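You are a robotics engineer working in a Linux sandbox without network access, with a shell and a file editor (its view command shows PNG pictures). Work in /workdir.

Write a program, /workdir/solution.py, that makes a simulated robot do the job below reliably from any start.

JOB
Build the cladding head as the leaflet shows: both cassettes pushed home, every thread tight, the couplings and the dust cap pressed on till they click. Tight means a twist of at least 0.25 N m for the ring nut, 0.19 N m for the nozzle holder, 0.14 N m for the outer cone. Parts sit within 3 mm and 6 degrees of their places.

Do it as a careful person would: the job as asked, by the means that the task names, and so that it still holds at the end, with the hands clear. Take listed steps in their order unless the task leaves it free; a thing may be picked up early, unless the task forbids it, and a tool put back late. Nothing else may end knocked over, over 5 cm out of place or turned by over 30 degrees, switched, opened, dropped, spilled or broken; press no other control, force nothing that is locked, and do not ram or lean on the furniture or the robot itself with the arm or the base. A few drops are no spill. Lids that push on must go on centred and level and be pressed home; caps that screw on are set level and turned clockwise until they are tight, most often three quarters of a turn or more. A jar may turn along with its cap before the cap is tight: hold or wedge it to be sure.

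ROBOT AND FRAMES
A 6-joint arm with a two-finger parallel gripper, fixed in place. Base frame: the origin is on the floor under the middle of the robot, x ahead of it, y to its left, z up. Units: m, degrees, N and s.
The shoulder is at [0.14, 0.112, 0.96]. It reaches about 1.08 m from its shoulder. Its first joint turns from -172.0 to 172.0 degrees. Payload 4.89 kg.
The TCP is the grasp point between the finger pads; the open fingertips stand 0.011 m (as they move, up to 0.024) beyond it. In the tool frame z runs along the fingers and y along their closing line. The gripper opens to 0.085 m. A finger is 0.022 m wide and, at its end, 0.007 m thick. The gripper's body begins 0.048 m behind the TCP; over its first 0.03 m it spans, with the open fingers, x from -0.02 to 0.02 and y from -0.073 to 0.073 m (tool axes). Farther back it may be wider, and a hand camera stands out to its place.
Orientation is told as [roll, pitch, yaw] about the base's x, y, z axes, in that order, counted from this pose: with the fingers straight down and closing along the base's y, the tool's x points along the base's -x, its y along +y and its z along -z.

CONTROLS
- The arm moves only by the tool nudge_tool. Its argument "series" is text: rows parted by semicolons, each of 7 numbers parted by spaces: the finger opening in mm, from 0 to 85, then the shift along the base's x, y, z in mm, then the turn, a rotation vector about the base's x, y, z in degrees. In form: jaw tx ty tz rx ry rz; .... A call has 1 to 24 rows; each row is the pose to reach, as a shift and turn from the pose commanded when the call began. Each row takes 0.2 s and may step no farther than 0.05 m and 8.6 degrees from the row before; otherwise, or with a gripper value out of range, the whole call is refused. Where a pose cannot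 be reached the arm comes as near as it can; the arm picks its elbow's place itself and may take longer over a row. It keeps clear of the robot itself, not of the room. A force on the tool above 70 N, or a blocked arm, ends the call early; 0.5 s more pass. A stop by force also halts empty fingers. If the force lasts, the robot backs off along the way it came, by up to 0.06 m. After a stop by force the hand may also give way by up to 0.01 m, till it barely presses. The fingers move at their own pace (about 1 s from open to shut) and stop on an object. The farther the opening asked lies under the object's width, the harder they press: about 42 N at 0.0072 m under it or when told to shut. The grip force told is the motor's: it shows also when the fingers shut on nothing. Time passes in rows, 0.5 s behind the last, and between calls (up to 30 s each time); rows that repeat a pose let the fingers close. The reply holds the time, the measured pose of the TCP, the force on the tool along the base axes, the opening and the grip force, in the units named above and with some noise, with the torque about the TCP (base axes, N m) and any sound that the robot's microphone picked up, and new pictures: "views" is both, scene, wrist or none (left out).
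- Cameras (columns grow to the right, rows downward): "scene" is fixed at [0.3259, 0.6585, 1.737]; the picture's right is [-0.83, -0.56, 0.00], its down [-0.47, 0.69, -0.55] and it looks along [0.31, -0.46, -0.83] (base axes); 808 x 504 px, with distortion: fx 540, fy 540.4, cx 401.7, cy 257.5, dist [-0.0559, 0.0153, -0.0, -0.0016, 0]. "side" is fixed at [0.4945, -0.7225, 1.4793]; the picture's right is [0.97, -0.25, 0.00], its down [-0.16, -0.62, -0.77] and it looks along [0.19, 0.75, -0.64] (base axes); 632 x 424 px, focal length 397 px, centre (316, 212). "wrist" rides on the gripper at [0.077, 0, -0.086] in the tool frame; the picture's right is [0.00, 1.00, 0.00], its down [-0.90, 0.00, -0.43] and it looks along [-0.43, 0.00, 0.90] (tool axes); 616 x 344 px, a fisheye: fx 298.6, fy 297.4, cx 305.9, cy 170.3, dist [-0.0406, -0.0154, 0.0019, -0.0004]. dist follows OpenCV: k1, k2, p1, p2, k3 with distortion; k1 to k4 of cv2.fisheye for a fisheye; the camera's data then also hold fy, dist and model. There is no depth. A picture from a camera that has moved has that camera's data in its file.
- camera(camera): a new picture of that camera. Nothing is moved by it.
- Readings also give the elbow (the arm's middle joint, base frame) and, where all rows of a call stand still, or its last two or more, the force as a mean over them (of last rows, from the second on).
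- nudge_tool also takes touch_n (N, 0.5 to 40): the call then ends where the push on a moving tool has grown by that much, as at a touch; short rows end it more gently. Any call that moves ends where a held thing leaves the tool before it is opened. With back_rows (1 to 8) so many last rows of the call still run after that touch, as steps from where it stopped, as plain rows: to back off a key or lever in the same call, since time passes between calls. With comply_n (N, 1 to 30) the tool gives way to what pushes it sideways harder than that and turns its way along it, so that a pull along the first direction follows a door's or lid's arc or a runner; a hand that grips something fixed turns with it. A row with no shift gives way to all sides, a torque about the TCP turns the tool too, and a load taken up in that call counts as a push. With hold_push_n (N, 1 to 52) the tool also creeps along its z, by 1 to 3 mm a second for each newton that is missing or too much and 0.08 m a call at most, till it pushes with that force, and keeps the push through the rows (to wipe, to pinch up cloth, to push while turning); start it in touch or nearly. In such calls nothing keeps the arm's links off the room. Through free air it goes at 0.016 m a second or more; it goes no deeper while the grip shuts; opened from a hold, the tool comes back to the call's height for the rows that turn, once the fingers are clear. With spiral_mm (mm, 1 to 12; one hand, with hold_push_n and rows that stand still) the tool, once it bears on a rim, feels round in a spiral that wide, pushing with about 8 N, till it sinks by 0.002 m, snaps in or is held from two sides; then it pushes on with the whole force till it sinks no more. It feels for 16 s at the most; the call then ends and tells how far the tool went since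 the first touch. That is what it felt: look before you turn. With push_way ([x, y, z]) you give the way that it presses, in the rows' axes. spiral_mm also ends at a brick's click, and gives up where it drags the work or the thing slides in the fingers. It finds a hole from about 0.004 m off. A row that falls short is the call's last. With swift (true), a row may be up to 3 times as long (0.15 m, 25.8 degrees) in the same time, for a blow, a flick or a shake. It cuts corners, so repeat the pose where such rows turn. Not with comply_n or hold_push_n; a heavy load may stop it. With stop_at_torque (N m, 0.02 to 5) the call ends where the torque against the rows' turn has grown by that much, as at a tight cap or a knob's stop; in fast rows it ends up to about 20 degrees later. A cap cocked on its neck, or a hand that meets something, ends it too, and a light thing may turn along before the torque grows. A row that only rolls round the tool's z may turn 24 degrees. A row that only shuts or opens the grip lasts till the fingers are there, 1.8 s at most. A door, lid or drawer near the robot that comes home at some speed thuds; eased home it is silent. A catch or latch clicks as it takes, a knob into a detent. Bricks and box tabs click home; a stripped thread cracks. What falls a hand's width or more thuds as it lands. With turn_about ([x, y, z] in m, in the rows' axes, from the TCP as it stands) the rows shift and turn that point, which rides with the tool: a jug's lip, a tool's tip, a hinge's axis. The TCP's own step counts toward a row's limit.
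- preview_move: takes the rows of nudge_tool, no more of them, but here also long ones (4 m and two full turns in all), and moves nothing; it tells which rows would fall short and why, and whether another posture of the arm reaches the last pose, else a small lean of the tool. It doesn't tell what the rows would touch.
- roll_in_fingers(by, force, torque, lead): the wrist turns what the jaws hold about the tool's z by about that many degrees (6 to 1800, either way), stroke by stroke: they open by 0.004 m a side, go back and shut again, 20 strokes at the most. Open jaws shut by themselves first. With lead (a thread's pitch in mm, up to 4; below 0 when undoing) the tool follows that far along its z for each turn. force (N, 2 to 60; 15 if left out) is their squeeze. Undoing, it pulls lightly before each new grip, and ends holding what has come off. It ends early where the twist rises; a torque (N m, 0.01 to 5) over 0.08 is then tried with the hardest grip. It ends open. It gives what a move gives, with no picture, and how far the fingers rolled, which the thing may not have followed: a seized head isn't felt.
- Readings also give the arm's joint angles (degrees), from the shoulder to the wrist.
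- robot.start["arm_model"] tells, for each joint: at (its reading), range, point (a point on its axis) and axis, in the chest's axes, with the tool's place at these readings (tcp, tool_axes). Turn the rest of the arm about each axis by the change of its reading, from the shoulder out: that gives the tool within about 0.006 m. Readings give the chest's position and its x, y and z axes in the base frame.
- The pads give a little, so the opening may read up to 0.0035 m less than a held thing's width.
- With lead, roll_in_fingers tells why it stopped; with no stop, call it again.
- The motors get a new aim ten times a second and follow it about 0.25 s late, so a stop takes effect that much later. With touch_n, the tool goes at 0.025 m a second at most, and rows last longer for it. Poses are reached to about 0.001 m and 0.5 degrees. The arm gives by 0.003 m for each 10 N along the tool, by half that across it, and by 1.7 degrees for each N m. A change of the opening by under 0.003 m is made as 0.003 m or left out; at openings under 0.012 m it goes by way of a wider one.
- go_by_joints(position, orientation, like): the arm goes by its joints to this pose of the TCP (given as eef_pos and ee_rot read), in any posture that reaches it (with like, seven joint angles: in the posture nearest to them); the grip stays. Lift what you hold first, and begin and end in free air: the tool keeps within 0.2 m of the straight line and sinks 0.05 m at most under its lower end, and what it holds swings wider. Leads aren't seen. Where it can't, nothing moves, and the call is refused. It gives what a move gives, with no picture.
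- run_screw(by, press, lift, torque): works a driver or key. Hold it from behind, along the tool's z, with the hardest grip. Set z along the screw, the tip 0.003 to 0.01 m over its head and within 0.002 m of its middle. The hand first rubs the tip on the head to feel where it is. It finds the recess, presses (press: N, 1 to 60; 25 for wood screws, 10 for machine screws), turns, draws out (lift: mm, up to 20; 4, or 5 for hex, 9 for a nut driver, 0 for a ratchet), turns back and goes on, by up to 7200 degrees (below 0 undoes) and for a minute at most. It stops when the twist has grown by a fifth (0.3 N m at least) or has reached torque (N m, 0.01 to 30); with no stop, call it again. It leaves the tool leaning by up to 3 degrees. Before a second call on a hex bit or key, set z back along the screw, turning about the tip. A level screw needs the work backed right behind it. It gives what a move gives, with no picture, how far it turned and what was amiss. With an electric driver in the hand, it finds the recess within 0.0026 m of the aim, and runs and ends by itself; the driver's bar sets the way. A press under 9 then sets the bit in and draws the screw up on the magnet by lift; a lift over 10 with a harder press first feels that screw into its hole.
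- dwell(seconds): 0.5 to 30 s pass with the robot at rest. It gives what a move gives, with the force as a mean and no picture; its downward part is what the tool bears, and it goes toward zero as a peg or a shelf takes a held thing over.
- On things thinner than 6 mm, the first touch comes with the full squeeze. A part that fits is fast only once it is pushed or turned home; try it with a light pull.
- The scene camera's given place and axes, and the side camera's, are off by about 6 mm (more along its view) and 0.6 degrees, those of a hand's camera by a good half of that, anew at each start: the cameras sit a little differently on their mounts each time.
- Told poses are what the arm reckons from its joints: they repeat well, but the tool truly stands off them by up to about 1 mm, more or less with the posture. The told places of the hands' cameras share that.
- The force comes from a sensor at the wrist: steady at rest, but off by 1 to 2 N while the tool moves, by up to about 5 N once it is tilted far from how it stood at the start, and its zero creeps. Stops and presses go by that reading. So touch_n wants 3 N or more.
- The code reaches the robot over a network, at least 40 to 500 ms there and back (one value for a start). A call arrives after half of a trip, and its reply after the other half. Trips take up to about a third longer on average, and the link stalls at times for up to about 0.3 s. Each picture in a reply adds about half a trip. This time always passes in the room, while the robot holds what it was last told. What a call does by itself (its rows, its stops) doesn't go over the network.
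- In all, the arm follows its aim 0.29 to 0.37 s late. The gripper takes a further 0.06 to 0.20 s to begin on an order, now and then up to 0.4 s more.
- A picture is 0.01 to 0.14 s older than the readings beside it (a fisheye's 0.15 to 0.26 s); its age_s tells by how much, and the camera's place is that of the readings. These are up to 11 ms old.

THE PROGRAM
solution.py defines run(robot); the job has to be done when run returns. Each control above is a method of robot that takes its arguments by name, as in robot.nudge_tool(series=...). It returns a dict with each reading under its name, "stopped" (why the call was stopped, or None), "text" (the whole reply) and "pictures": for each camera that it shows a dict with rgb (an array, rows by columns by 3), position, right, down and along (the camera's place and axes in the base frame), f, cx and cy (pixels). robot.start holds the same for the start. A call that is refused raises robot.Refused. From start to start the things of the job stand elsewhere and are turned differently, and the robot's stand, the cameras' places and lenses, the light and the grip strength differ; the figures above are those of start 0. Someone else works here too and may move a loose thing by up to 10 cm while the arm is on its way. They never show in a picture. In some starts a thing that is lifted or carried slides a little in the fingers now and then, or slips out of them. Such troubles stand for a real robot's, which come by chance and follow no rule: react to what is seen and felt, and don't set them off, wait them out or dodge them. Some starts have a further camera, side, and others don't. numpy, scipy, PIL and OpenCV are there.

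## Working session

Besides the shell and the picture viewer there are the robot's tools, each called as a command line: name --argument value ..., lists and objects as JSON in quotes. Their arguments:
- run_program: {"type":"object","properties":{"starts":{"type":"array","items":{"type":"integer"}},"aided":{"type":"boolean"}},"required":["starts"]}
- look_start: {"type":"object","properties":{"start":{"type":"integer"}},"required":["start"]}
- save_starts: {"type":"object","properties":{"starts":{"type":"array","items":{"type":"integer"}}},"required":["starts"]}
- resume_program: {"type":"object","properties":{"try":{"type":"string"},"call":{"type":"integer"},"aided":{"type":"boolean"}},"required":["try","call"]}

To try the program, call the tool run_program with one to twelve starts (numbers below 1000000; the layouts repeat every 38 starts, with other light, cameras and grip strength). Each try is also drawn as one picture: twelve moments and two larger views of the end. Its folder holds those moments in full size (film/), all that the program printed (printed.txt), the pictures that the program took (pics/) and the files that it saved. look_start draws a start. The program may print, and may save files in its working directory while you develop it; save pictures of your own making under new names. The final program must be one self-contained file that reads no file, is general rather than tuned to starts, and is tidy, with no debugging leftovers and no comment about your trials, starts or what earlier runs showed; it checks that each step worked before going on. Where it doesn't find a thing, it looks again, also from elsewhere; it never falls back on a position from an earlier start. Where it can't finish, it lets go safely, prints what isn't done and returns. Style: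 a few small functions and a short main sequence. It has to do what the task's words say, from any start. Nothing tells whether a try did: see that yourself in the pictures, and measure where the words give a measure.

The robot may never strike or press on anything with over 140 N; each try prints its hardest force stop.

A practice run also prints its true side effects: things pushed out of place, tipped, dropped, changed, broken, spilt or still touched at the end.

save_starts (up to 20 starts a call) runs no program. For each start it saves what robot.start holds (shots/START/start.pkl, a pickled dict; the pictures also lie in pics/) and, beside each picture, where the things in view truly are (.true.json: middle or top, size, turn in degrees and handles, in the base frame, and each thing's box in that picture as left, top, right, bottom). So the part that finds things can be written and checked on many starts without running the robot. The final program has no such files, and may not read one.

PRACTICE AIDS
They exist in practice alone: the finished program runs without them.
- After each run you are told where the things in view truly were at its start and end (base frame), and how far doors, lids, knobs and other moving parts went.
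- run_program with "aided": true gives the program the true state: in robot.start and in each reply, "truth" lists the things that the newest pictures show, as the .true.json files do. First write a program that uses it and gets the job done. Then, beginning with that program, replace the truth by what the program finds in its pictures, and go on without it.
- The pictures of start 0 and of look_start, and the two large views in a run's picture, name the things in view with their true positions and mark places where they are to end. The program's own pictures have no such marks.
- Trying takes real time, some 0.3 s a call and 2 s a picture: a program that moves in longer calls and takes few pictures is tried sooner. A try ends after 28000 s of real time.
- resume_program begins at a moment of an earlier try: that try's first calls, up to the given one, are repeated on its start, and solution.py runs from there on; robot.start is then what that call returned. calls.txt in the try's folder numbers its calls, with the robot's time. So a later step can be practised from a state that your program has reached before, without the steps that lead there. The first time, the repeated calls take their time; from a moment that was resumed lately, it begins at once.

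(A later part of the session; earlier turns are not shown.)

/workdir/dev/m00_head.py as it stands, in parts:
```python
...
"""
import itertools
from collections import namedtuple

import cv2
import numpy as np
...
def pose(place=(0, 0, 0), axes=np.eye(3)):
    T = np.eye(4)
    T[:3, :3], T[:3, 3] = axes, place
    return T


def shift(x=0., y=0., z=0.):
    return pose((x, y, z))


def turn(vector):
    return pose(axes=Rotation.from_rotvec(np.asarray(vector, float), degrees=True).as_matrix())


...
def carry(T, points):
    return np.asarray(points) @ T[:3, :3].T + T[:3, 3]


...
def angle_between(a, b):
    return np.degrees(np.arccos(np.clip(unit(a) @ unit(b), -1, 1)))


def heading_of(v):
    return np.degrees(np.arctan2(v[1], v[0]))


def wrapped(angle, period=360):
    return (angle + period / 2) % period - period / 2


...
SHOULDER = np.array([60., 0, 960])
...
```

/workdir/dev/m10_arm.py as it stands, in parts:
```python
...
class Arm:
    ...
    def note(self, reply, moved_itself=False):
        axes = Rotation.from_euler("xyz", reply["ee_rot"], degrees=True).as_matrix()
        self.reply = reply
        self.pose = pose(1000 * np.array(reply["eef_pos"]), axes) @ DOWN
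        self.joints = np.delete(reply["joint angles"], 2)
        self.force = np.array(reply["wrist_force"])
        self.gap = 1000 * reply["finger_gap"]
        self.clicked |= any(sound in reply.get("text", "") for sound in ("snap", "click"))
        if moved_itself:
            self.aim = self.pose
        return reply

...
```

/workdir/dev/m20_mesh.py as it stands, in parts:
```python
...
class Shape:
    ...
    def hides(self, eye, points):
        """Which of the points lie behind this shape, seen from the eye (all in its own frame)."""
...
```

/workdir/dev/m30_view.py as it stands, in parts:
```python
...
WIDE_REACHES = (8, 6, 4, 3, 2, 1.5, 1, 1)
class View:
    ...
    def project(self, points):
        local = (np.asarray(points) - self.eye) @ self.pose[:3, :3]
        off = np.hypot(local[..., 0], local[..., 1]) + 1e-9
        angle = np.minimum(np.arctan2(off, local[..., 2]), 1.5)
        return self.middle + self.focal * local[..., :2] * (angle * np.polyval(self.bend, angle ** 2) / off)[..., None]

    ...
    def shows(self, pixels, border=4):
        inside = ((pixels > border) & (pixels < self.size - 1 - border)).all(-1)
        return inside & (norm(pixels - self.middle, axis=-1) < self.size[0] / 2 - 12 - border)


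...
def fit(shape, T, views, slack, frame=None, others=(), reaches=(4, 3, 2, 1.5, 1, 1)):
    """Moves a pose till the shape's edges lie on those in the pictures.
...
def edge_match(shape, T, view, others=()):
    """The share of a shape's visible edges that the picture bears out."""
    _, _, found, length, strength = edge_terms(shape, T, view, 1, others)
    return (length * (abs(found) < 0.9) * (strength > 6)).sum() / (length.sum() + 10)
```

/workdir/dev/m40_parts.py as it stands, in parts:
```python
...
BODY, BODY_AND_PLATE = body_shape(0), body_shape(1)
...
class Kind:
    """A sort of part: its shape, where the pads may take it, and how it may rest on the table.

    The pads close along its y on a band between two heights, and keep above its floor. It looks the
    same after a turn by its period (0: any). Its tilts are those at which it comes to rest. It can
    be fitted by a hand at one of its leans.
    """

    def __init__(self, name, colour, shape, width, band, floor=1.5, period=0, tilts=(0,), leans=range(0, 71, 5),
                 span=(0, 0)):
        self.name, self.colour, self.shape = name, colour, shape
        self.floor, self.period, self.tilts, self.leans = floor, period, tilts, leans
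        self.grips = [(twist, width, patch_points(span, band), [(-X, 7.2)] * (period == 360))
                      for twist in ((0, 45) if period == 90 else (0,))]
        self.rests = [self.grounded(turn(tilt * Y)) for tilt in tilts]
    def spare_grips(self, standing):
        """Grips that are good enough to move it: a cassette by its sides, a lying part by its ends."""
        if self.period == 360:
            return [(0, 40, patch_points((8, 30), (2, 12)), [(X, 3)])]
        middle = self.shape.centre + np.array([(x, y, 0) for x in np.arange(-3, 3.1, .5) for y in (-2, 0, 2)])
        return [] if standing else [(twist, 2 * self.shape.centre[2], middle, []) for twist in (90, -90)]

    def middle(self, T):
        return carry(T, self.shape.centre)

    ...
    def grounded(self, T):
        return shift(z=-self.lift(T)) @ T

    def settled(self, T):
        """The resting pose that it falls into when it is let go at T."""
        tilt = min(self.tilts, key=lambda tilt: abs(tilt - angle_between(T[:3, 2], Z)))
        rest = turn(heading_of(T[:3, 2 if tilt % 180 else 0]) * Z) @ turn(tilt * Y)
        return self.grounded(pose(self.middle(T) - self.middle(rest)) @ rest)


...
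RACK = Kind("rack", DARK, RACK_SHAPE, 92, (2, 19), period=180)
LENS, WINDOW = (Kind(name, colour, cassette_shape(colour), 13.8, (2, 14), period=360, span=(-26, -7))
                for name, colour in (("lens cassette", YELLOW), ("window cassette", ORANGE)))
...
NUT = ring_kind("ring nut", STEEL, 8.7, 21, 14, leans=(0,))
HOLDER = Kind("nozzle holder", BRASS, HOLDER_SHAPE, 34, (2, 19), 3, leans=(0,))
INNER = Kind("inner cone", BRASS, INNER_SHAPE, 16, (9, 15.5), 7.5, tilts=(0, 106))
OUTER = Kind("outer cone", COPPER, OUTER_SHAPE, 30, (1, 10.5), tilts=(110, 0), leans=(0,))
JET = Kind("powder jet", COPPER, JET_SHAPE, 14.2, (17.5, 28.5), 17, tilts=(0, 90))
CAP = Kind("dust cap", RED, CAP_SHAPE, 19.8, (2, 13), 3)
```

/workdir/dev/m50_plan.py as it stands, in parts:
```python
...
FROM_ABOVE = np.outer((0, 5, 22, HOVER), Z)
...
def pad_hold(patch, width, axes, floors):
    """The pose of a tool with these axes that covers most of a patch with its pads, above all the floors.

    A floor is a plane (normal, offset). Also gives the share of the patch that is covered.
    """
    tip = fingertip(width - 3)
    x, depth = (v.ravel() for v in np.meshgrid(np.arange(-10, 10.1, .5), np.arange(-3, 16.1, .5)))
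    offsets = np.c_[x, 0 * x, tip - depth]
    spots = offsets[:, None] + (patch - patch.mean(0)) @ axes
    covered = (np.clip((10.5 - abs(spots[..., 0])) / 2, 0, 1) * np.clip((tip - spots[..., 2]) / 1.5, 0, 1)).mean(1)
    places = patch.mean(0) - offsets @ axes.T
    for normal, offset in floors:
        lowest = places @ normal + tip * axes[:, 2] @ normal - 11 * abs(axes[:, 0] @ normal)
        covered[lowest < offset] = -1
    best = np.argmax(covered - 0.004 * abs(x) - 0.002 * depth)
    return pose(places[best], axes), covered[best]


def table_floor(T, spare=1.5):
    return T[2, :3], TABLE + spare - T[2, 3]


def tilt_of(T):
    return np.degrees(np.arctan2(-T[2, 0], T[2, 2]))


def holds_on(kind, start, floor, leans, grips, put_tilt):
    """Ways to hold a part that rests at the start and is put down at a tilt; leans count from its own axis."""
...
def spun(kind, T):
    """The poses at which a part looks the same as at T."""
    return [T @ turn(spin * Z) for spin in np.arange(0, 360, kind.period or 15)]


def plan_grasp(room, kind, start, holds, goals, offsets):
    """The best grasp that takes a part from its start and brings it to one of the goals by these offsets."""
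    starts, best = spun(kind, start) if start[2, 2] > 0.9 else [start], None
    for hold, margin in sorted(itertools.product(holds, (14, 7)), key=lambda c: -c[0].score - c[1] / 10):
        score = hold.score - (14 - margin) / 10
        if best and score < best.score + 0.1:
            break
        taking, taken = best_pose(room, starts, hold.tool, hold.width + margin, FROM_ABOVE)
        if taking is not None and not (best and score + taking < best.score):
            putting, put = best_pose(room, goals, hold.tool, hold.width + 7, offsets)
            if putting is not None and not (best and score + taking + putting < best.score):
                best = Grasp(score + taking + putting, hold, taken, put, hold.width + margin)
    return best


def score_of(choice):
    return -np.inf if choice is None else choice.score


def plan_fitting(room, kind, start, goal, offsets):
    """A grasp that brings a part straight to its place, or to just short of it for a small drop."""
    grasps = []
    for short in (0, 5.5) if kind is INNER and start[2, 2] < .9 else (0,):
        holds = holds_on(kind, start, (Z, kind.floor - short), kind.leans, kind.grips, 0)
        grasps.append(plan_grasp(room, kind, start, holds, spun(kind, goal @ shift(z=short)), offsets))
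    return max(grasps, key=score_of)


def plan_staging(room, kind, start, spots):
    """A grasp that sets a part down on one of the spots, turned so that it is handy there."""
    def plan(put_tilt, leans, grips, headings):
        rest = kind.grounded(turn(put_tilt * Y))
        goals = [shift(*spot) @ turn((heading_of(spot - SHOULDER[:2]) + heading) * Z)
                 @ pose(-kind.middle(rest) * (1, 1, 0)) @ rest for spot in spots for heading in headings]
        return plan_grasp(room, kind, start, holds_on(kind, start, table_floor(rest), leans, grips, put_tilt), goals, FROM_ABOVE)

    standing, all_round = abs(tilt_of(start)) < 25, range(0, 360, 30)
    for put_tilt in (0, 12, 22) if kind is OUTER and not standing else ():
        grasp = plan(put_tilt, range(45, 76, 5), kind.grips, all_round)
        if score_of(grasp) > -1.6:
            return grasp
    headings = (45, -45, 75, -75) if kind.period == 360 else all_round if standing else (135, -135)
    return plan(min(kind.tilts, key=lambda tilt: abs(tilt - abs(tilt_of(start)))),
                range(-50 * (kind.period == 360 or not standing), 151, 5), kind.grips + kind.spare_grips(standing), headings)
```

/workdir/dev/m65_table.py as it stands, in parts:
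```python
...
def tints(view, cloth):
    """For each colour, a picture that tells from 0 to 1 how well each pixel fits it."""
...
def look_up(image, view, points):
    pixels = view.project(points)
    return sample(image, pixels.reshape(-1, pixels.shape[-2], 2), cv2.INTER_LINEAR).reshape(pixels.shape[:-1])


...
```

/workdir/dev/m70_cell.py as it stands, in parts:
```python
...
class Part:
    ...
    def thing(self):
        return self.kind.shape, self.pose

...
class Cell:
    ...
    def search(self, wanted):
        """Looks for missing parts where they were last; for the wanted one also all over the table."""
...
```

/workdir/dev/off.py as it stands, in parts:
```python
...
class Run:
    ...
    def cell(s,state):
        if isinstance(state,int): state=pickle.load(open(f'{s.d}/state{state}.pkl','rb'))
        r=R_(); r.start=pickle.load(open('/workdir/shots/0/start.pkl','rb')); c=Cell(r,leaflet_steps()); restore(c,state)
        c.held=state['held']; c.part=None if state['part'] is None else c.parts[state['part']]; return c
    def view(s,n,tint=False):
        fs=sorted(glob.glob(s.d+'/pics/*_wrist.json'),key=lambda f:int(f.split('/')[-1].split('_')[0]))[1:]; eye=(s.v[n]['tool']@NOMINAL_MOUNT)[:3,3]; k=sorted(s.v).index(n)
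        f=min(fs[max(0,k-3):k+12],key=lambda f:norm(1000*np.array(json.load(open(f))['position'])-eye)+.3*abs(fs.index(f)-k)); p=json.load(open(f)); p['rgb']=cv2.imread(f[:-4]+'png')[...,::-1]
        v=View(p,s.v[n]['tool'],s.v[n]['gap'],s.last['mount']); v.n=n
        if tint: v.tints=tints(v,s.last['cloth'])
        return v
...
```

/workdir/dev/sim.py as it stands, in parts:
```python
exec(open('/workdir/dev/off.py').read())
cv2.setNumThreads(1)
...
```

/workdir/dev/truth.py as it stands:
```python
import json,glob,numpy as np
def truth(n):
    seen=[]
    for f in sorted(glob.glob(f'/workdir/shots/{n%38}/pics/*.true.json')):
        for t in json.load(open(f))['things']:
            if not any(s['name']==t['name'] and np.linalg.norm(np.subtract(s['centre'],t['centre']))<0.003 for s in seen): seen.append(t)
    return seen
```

resume_program --try "018_start1" --call 74

```text
start 1: the program ran to its end; ended at 238 s after 3 calls; force stops 0; side effects: ch red is still touched; picture: runs/019_start1/film.png
truly, at the start (base frame, m): lens cassette middle [0.603, -0.181, 0.747], turned -7.0 degrees; window cassette middle [0.627, -0.59, 0.747], turned -69.0 degrees; insulator ring middle [0.673, -0.104, 0.745], turned 172.0 degrees; cooling jacket middle [0.748, -0.159, 0.751], turned -169.0 degrees; spacer ring middle [0.892, -0.258, 0.745], turned 12.0 degrees; jet carrier middle [0.956, -0.051, 0.755], turned -21.0 degrees; gas diffuser middle [0.721, -0.487, 0.745], turned -90.0 degrees; inner cone middle [0.555, -0.493, 0.758], turned -25.0 degrees; powder jet middle [0.566, -0.695, 0.764], turned 136.0 degrees; powder jet middle [0.468, -0.399, 0.764], turned 107.0 degrees; powder jet middle [0.502, -0.471, 0.764], turned 13.0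 degrees; powder jet middle [0.445, -0.36, 0.764], turned 152.0 degrees; blue coupling middle [0.538, -0.756, 0.748], turned -41.0 degrees; red coupling middle [0.523, -0.606, 0.748], turned 167.0 degrees; green coupling middle [0.348, -0.509, 0.748], turned -99.0 degrees; ring nut middle [0.805, -0.33, 0.747], turned -32.0 degrees
truly, at the end (base frame, m): lens cassette middle [0.638, -0.355, 0.765], turned -135.0 degrees; window cassette middle [0.638, -0.355, 0.789], turned -135.0 degrees; insulator ring middle [0.673, -0.104, 0.745], turned 172.0 degrees; cooling jacket middle [0.748, -0.159, 0.751], turned -169.0 degrees; spacer ring middle [0.892, -0.258, 0.745], turned 12.0 degrees; jet carrier middle [0.956, -0.051, 0.755], turned -21.0 degrees; gas diffuser middle [0.721, -0.487, 0.745], turned -90.0 degrees; inner cone middle [0.555, -0.493, 0.758], turned -25.0 degrees; powder jet middle [0.566, -0.695, 0.764], turned 136.0 degrees; powder jet middle [0.468, -0.399, 0.764], turned 107.0 degrees; powder jet middle [0.502, -0.471, 0.764], turned 13.0 degrees; powder jet middle [0.445, -0.36, 0.764], turned 152.0 degrees; blue coupling middle [0.538, -0.756, 0.748], turned -41.0 degrees; red coupling middle [0.712, -0.342, 0.813], turned 113.0 degrees; green coupling middle [0.348, -0.509, 0.748], turned -99.0 degrees; ring nut middle [0.805, -0.33, 0.747], turned -32.0 degrees
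[ 711.84 -342.06  805.98] [ 712.2 -341.9  862.8]
       [59] nudge hold_push_n=22 p [ 712.8 -342.4  862.2] gap 0.0/0.00 g 22 F [-2.9  0.5 21.2] 
       [60] nudge hold_push_n=24 p [ 712.3 -342.6  861.3] gap 0.0/0.00 g 22 F [-2.7  0.8 23.2] 
      ![61] nudge hold_push_n=24 p [ 711.6 -341.4  857.3] gap 0.0/0.00 g 22 F [-2.9  1.6 23.2] heard: snap

The cladding head is built.
rss 100 calls 61 clock 238 real 3 cpu 1
```

```bash
cd /workdir/runs; for s in 4 6 14 22 30; do echo "## $s"; grep -E "roll_|^== 1[013]|seated (ring|nozzle|outer)" 018_start$s/trace.txt | sed -E 's/.*torque=(0\.[0-9]{2}).* rolled: ([0-9]+)\.0 \| strokes: ([0-9]+)( \| stopped: )?(.{0,12}).*/\2\/\3 \5/; s/ call.*//; s/the twist at/STOP/' | tr '\n' ';'; echo; grep -h "seated" 018_start$s/trace.txt | awk '{printf "%s %s/%s; ", substr($2,1,4), $(NF-2), $NF}'; echo; grep -o "gap 5[12].[0-9]/44.0 g [0-9]*" 018_start$s/trace.txt | head -1; done; grep -h -E "SURVEY" 018*/trace.txt | cut -c1-200
```

```text
## 4
== 10 ring nut;720/6 ;720/6 ;720/6 ;19/2 STOP;0/2 STOP;  seated ring nut -0.17 match 0.57;== 11 nozzle holder;720/6 ;359/5 STOP;0/2 STOP;  seated nozzle holder -0.30 match 0.72;== 13 outer cone;720/6 ;360/5 STOP;0/2 STOP;  seated outer cone 1.80 match 0.69;
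lens 1.61/0.74; wind 1.57/0.43; red -2.30/0.65; blue -0.80/0.46; gree -3.16/0.64; insu 0.96/0.96; cool -0.09/0.67; spac -0.68/0.62; jet 0.04/0.57; gas -0.47/0.67; ring -0.17/0.57; nozz -0.30/0.72; inne -0.97/0.62; oute 1.80/0.69; powd 0.00/0.00; powd 0.00/0.00; powd -0.37/0.48; powd -2.45/0.49; dust -0.15/0.92; 
gap 51.9/44.0 g 38
## 6
== 10 ring nut;720/6 ;720/6 ;720/6 ;8/2 STOP;5/2 STOP;  seated ring nut 0.39 match 0.51;== 11 nozzle holder;720/6 ;356/5 STOP;0/2 STOP;  seated nozzle holder 0.45 match 0.73;== 13 outer cone;720/6 ;351/5 STOP;0/2 STOP;  seated outer cone 1.92 match 0.75;
lens 0.55/0.59; wind 0.57/0.54; red -2.30/0.26; blue -1.69/0.48; gree -1.08/0.53; insu 1.78/0.94; cool 0.09/0.85; spac 1.75/0.62; jet 0.67/0.69; gas 0.82/0.80; ring 0.39/0.51; nozz 0.45/0.73; inne -0.90/0.50; oute 1.92/0.75; powd -1.83/0.61; powd -0.00/0.00; powd 0.00/0.00; powd -1.32/0.53; dust 0.17/0.91; 
gap 51.5/44.0 g 32
## 14
== 10 ring nut;720/6 ;720/6 ;720/6 ;14/2 STOP;0/2 STOP;  seated ring nut -0.01 match 0.60;== 11 nozzle holder;720/6 ;341/5 STOP;0/2 STOP;  seated nozzle holder 0.04 match 0.73;== 13 outer cone;720/6 ;342/5 STOP;1/2 STOP;  seated outer cone 1.84 match 0.73;
lens 1.19/0.83; wind 0.08/0.62; red 0.41/0.45; blue 0.62/0.75; gree -3.53/0.65; insu 0.22/0.96; cool -0.22/0.76; spac 0.68/0.75; jet 0.33/0.81; gas -0.08/0.77; ring -0.01/0.60; nozz 0.04/0.73; inne -1.00/0.54; oute 1.84/0.73; powd 0.00/0.00; powd 0.00/0.00; powd -1.84/0.61; powd 0.21/0.76; dust 0.35/0.93; 
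gap 51.9/44.0 g 33
## 22
== 10 ring nut;720/6 ;720/6 ;720/6 ;17/2 STOP;0/2 STOP;  seated ring nut -0.13 match 0.48;== 11 nozzle holder;720/6 ;349/5 STOP;0/2 STOP;  seated nozzle holder -0.39 match 0.73;== 13 outer cone;720/6 ;349/5 STOP;0/2 STOP;  seated outer cone 1.43 match 0.66;
lens 0.95/0.67; wind 1.24/0.74; red 1.04/0.67; blue 0.80/0.76; gree 1.92/0.34; insu 0.67/0.95; cool -0.38/0.85; spac 0.69/0.68; jet 0.42/0.68; gas 0.01/0.82; ring -0.13/0.48; nozz -0.39/0.73; inne -1.69/0.53; oute 1.43/0.66; powd -0.71/0.57; powd 0.00/0.00; powd -3.04/0.41; powd -0.18/0.62; dust 0.02/0.93; 
gap 51.6/44.0 g 28
## 30
== 10 ring nut;720/6 ;720/6 ;720/6 ;7/2 STOP;0/2 STOP;  seated ring nut -0.16 match 0.64;== 11 nozzle holder;720/6 ;349/5 STOP;0/2 STOP;  seated nozzle holder -0.15 match 0.67;== 13 outer cone;720/6 ;349/5 STOP;0/2 STOP;  seated outer cone 1.38 match 0.78;
lens 1.16/0.44; wind 0.66/0.76; red -2.22/0.40; blue -0.86/0.48; gree -2.44/0.64; insu 1.06/0.41; cool -0.38/0.87; spac -0.86/0.63; jet -0.07/0.82; gas -0.57/0.84; ring -0.16/0.64; nozz -0.15/0.67; inne -1.53/0.52; oute 1.38/0.78; powd 0.00/0.00; powd -0.00/0.00; powd -0.78/0.65; 
gap 51.7/44.0 g 31
SURVEY 18s body [ 653.84 -371.73  739.98   -0.     -0.    -45.03] mount [ 0.71  2.72  5.12 -0.04 -0.09  0.02] leaf [202.89 -45.64   3.  ] rack (420 -605 750.0 t0 h135)
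SURVEY 18s body [774.72 250.1  740.02  -0.01   0.     0.03] mount [ 2.48 -4.49 -5.88 -0.06  0.28 -0.27] leaf [213.   -53.    -0.25] rack (813 -71 750.0 t0 h-1)
SURVEY 19s body [825.15 299.68 740.16   0.     0.     0.02] mount [ 4.34  0.42 -3.33 -0.04  0.04  0.15] leaf [202.93 -21.68   2.25] rack (820 -36 750.0 t0 h3)
SURVEY 18s body [774.47 150.42 740.04  -0.01   0.01   0.05] mount [ 2.2  -1.63  4.35  0.4   0.01  0.41] leaf [57.09  9.   -0.25] rack (775 -180 750.0 t0 h0)
SURVEY 18s body [774.49 300.61 739.95  -0.01   0.     0.05] mount [ 0.78 -1.98 -1.88 -0.08  0.3  -0.39] leaf [188.14   8.48   6.5 ] rack (775 -29 750.0 t0 h0)
SURVEY 19s body [774.89 300.07 739.99  -0.    -0.     0.05] mount [-3.54  2.24 -6.78  0.19 -0.11 -0.21] leaf [188.91 -35.26  -2.25] rack (775 -30 750.0 t0 h0)
```

```bash
cd /workdir/dev; mkdir -p old; cp m*.py old/; python3 - <<'EOF'
import re
def sub(f,a,b,n=1):
    s=open(f).read(); assert s.count(a)>=1,(f,a); open(f,'w').write(s.replace(a,b) if n==0 else s.replace(a,b,n))
sub('m00_head.py','import itertools\n','import itertools\nimport re\n')
sub('m00_head.py','from collections import namedtuple\n','from collections import namedtuple\nfrom contextlib import suppress\n')
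sub('m10_arm.py','''self.clicked |= any(sound in reply.get("text", "") for sound in ("snap", "click"))''','''self.clicked |= bool(re.search("heard:.*(snap|click)", reply.get("text", "")))''')

# parts
sub('m40_parts.py','''    same after a turn by its period (0: any). Its tilts are those at which it comes to rest. It can
    be fitted by a hand at one of its leans.
''','''    same after a turn by its period (0: any). Its tilts are those at which it comes to rest, the
    handiest one first. It can be fitted by a hand at one of its leans.
''')
sub('m40_parts.py','''    def settled(self, T):
        """The resting pose that it falls into when it is let go at T."""
        tilt = min(self.tilts, key=lambda tilt: abs(tilt - angle_between(T[:3, 2], Z)))
        rest = turn(heading_of(T[:3, 2 if tilt % 180 else 0]) * Z) @ turn(tilt * Y)
        return self.grounded(pose(self.middle(T) - self.middle(rest)) @ rest)
''','''    def resting_tilt(self, T):
        return min(self.tilts, key=lambda tilt: abs(tilt - angle_between(T[:3, 2], Z)))

    def settled(self, T):
        """The resting pose that it falls into when it is let go at T."""
        tilt = self.resting_tilt(T)
        rest = turn(heading_of(T[:3, 2] if tilt % 180 else np.cross(T[:3, 1], Z)) * Z) @ turn(tilt * Y)
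        return self.grounded(pose(self.middle(T) - self.middle(rest)) @ rest)

    def righting_tilts(self, tilt):
        """Tilts at which to let go of it so that it comes to rest at the next handier tilt."""
        handier = max((other for other in self.tilts if self.tilts[0] <= other < tilt), default=None)
        return () if handier is None else (55, 65) if tilt - handier == 180 else (handier, handier + 12)
''')
sub('m40_parts.py','period=360, span=(-26, -7))','period=360, tilts=(0, 180), span=(-26, -7))')
sub('m40_parts.py','34, (2, 19), 3, leans=(0,))','34, (2, 19), 3, tilts=(0, 90, 180), leans=(0,))')
sub('m40_parts.py','tilts=(110, 0), leans','tilts=(0, 110), leans')
sub('m40_parts.py','(17.5, 28.5), 17, tilts=(0, 90))','(17.5, 28.5), 16.5, tilts=(90, 0))')
sub('m40_parts.py','19.8, (2, 13), 3)','19.8, (2, 13), -1, tilts=(0, 90, 180))')

# planning
sub('m50_plan.py','np.clip((tip - spots[..., 2]) / 1.5, 0, 1)','np.clip((tip - spots[..., 2]) / 2, 0, 1)')
s=open('m50_plan.py').read(); i=s.index('def plan_fitting')
s=s[:i]+'''def plan_fitting(room, kind, start, goal, offsets):
    """A grasp that brings a part straight to its place; a small lying one may be let slide the last bit."""
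    grasps = []
    for short in (0, 5.5) if kind in (INNER, JET) and start[2, 2] < .9 else (0,):
        holds = holds_on(kind, start, (Z, kind.floor - short), kind.leans, kind.grips, 0)
        grasps.append(plan_grasp(room, kind, start, holds, spun(kind, goal @ shift(z=short)), offsets))
    return max(grasps, key=score_of)


def plan_staging(room, kind, start, spots):
    """A grasp that sets a part down on one of the spots, righted if it can be, and turned to be handy there."""
    def plan(put_tilt, leans, grips, headings):
        rest = kind.grounded(turn(put_tilt * Y))
        goals = [shift(*spot) @ turn((heading_of(spot - SHOULDER[:2]) + heading) * Z)
                 @ pose(-kind.middle(rest) * (1, 1, 0)) @ rest for spot in spots for heading in headings]
        holds = holds_on(kind, start, table_floor(rest), leans, grips, put_tilt)
        return plan_grasp(room, kind, start, holds, goals, FROM_ABOVE)

    tilt, all_round = kind.resting_tilt(start), range(0, 360, 30)
    for put_tilt in kind.righting_tilts(tilt):
        grasp = plan(put_tilt, range(tilt - 60, put_tilt + 76, 5), kind.grips, all_round)
        if score_of(grasp) > -1.6:
            return grasp._replace(score=grasp.score + .5)
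    headings = (45, -45, 75, -75) if kind.period == 360 else (135, -135) if tilt % 180 else all_round
    leans = range(-50 if tilt or kind.period == 360 else 0, tilt + 61, 5)
    return plan(tilt, leans, kind.grips + kind.spare_grips(tilt % 180 == 0), headings)
'''
open('m50_plan.py','w').write(s)
EOF
grep -n "tilt_of" m*.py
```

```text
m50_plan.py:128:def tilt_of(T):
m50_plan.py:134:    tilt, found = tilt_of(start), {}
```

```bash
cd /workdir/dev; python3 - <<'EOF'
def sub(f,a,b,n=1):
    s=open(f).read(); assert s.count(a)>=1,(f,a); open(f,'w').write(s.replace(a,b) if n==0 else s.replace(a,b,n))
sub('m50_plan.py','return np.degrees(np.arctan2(-T[2, 0], T[2, 2]))','return wrapped(np.degrees(np.arctan2(-T[2, 0], T[2, 2])) - 90) + 90')
sub('m50_plan.py','spun(kind, start) if start[2, 2] > 0.9 else','spun(kind, start) if abs(start[2, 2]) > .9 else')
EOF
cat > /tmp/b.py <<'EOF'
exec(open('/workdir/dev/off.py').read())
cv2.setNumThreads(1)
def colour_share(kind,T,view,others):
    points=carry(T,kind.shape.skin[::1+len(kind.shape.skin)//300]); points=points[view.shows(view.project(points))]
    for shape,place in [(kind.shape,T),*others]:
        points=points[~shape.hides(carry(inv(place),view.eye),carry(inv(place),points))]
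    return (look_up(view.tints[kind.colour],view,points[None]).mean() if len(points) else 0),len(points)
def one(c,part,T,view):
    others=[view.hand,(BODY,c.body),*(p.thing() for p in c.parts if p.fitted and p is not part)]
    way,shape=c.body[:3,:3]@part.way,part.kind.shape
    frame=pose(part.kind.middle(T),Rotation.align_vectors([way],[Z])[0].as_matrix())
    seen=fit(shape,T,[view],np.array([.3,.3,3,.5,.5,.5]),frame,others,WIDE_REACHES[2:])
    return (seen[:3,3]-T[:3,3])@way,edge_match(shape,seen,view,others),*colour_share(part.kind,seen,view,others)
import collections; R=collections.defaultdict(list)
for name in ('017_start0','018_start4','018_start22','018_start6'):
    r=Run(name); prev=None
    for e in r.events:
        if e['tag']=='hand': prev=e
        if e['tag']=='seated':
            c=r.cell(e['state']); p=c.parts[e['part']]; v=r.view(e['view'],True); way=c.body[:3,:3]@p.way
            R[p.kind.name[:7]].append((one(c,p,p.pose,v),one(c,p,pose(-9*way)@p.pose,v),one(c,p,p.pose,r.view(prev['view'],True))))
f=lambda x:'%.0f/%.0f/%.0f'%(x[0],10*x[1],10*x[2])+('(%d)'%x[3] if x[3]<25 else '')
for k,v in R.items(): print(k.ljust(8),' || '.join(' '.join(f(x[i]) for x in v[:8]) for i in range(3)))
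EOF
time OMP_NUM_THREADS=1 python3 /tmp/b.py
```

```text
lens ca  1/6/8(21) 2/8/8(20) 1/7/8(21) 0/4/1(20) || 0/2/10(6) 0/4/10(6) 0/4/10(6) 6/2/1(15) || 1/4/1(14) -0/4/1(14) 1/4/1(16) 1/4/1(15)
window   0/7/8(10) 2/6/6(21) 1/8/7(21) -2/4/1(16) || 0/4/9(6) -0/3/9(6) 0/4/10(6) 4/2/0(6) || -1/2/0(8) 0/4/1(15) 0/4/0(14) -0/3/1(15)
red cou  -2/4/9 -3/7/8 1/8/4 -2/3/7 || 1/4/9 -0/4/9 1/4/7 -3/4/9 || 2/3/4 -2/2/5 1/2/1 -1/2/5
blue co  -1/5/7 -1/4/8 1/7/4 -2/5/7 || 0/4/8 -1/3/8 2/3/6 0/3/8 || -1/3/5 2/1/5 -1/3/0 -0/1/5
green c  -3/4/8 -3/7/8 2/3/9 -1/5/8 || 0/4/9 -0/5/9 1/2/9 1/4/9 || 1/2/4 3/3/3 -0/3/4 3/2/3
insulat  1/9/9 1/10/9 1/10/9 -1/2/4 || 6/7/9 6/8/10 8/10/9 0/3/4 || 0/1/4 1/10/9 0/1/4 -0/2/4
cooling  -0/8/7 -1/3/5 -0/8/8 -0/2/4 || 8/9/8 0/3/4 8/9/8 0/1/4 || -0/8/7 0/4/4 0/3/4 0/3/4
spacer   1/2/0 -1/6/6 1/7/5 2/6/5 || 2/1/0 -1/5/8 1/4/7 2/4/7 || 1/2/0 1/2/0 1/2/0 1/2/0
jet car  0/8/7 -0/9/8 1/7/7 1/8/8 || 1/3/8 5/5/8 1/3/7 10/8/8 || -2/1/4 1/1/4 -1/1/2 -2/2/4
gas dif  -1/8/7 -0/8/7 0/8/7 1/8/6 || -1/5/8 -1/5/8 0/5/8 1/5/7 || -4/1/1 -2/2/0 0/1/1 -0/1/1
ring nu  -2/5/9 -0/6/9 -0/6/9 0/6/9 || -3/3/9 -3/3/9 -0/3/10 -0/3/10 || -2/3/4 -1/2/4 0/2/5 1/2/5
nozzle   -0/7/7 -0/8/7 -0/8/7 0/7/7 || 2/4/7 2/4/8 1/4/8 3/4/8 || 1/1/4 1/3/4 -0/2/4 -1/2/5
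inner c  -1/5/8 -1/6/8 -2/5/9 -1/5/8 || 3/2/9 1/1/9 6/5/9 6/2/9 || -2/2/7 -1/4/8 -2/3/8 -1/2/9
outer c  1/7/8 2/7/7 1/7/7 2/8/7 || -2/2/8 -1/2/8 -2/2/9 -1/2/9 || -3/2/1 -3/2/1 -3/2/1 -2/2/2
powder   0/0/0(0) 0/0/0(0) -1/5/8 -1/6/9 0/0/0(0) 0/0/0(0) 1/6/9 -0/6/9 || 0/0/0(0) 0/0/0(0) 1/3/9 -2/5/8 0/0/0(0) -0/0/0(0) 1/4/9 0/3/9 || 0/0/0(0) 0/0/0(0) 2/4/3 -0/2/3 0/0/0(0) 0/0/0(0) 1/3/3 2/3/3
dust ca  0/9/9 -0/9/9 0/9/9 0/9/9 || 9/9/9 9/9/9 9/9/9 9/9/9 || 1/4/3 1/4/4 1/4/3 2/4/3
real	0m15.789s
user	0m14.795s
sys	0m0.419s
```

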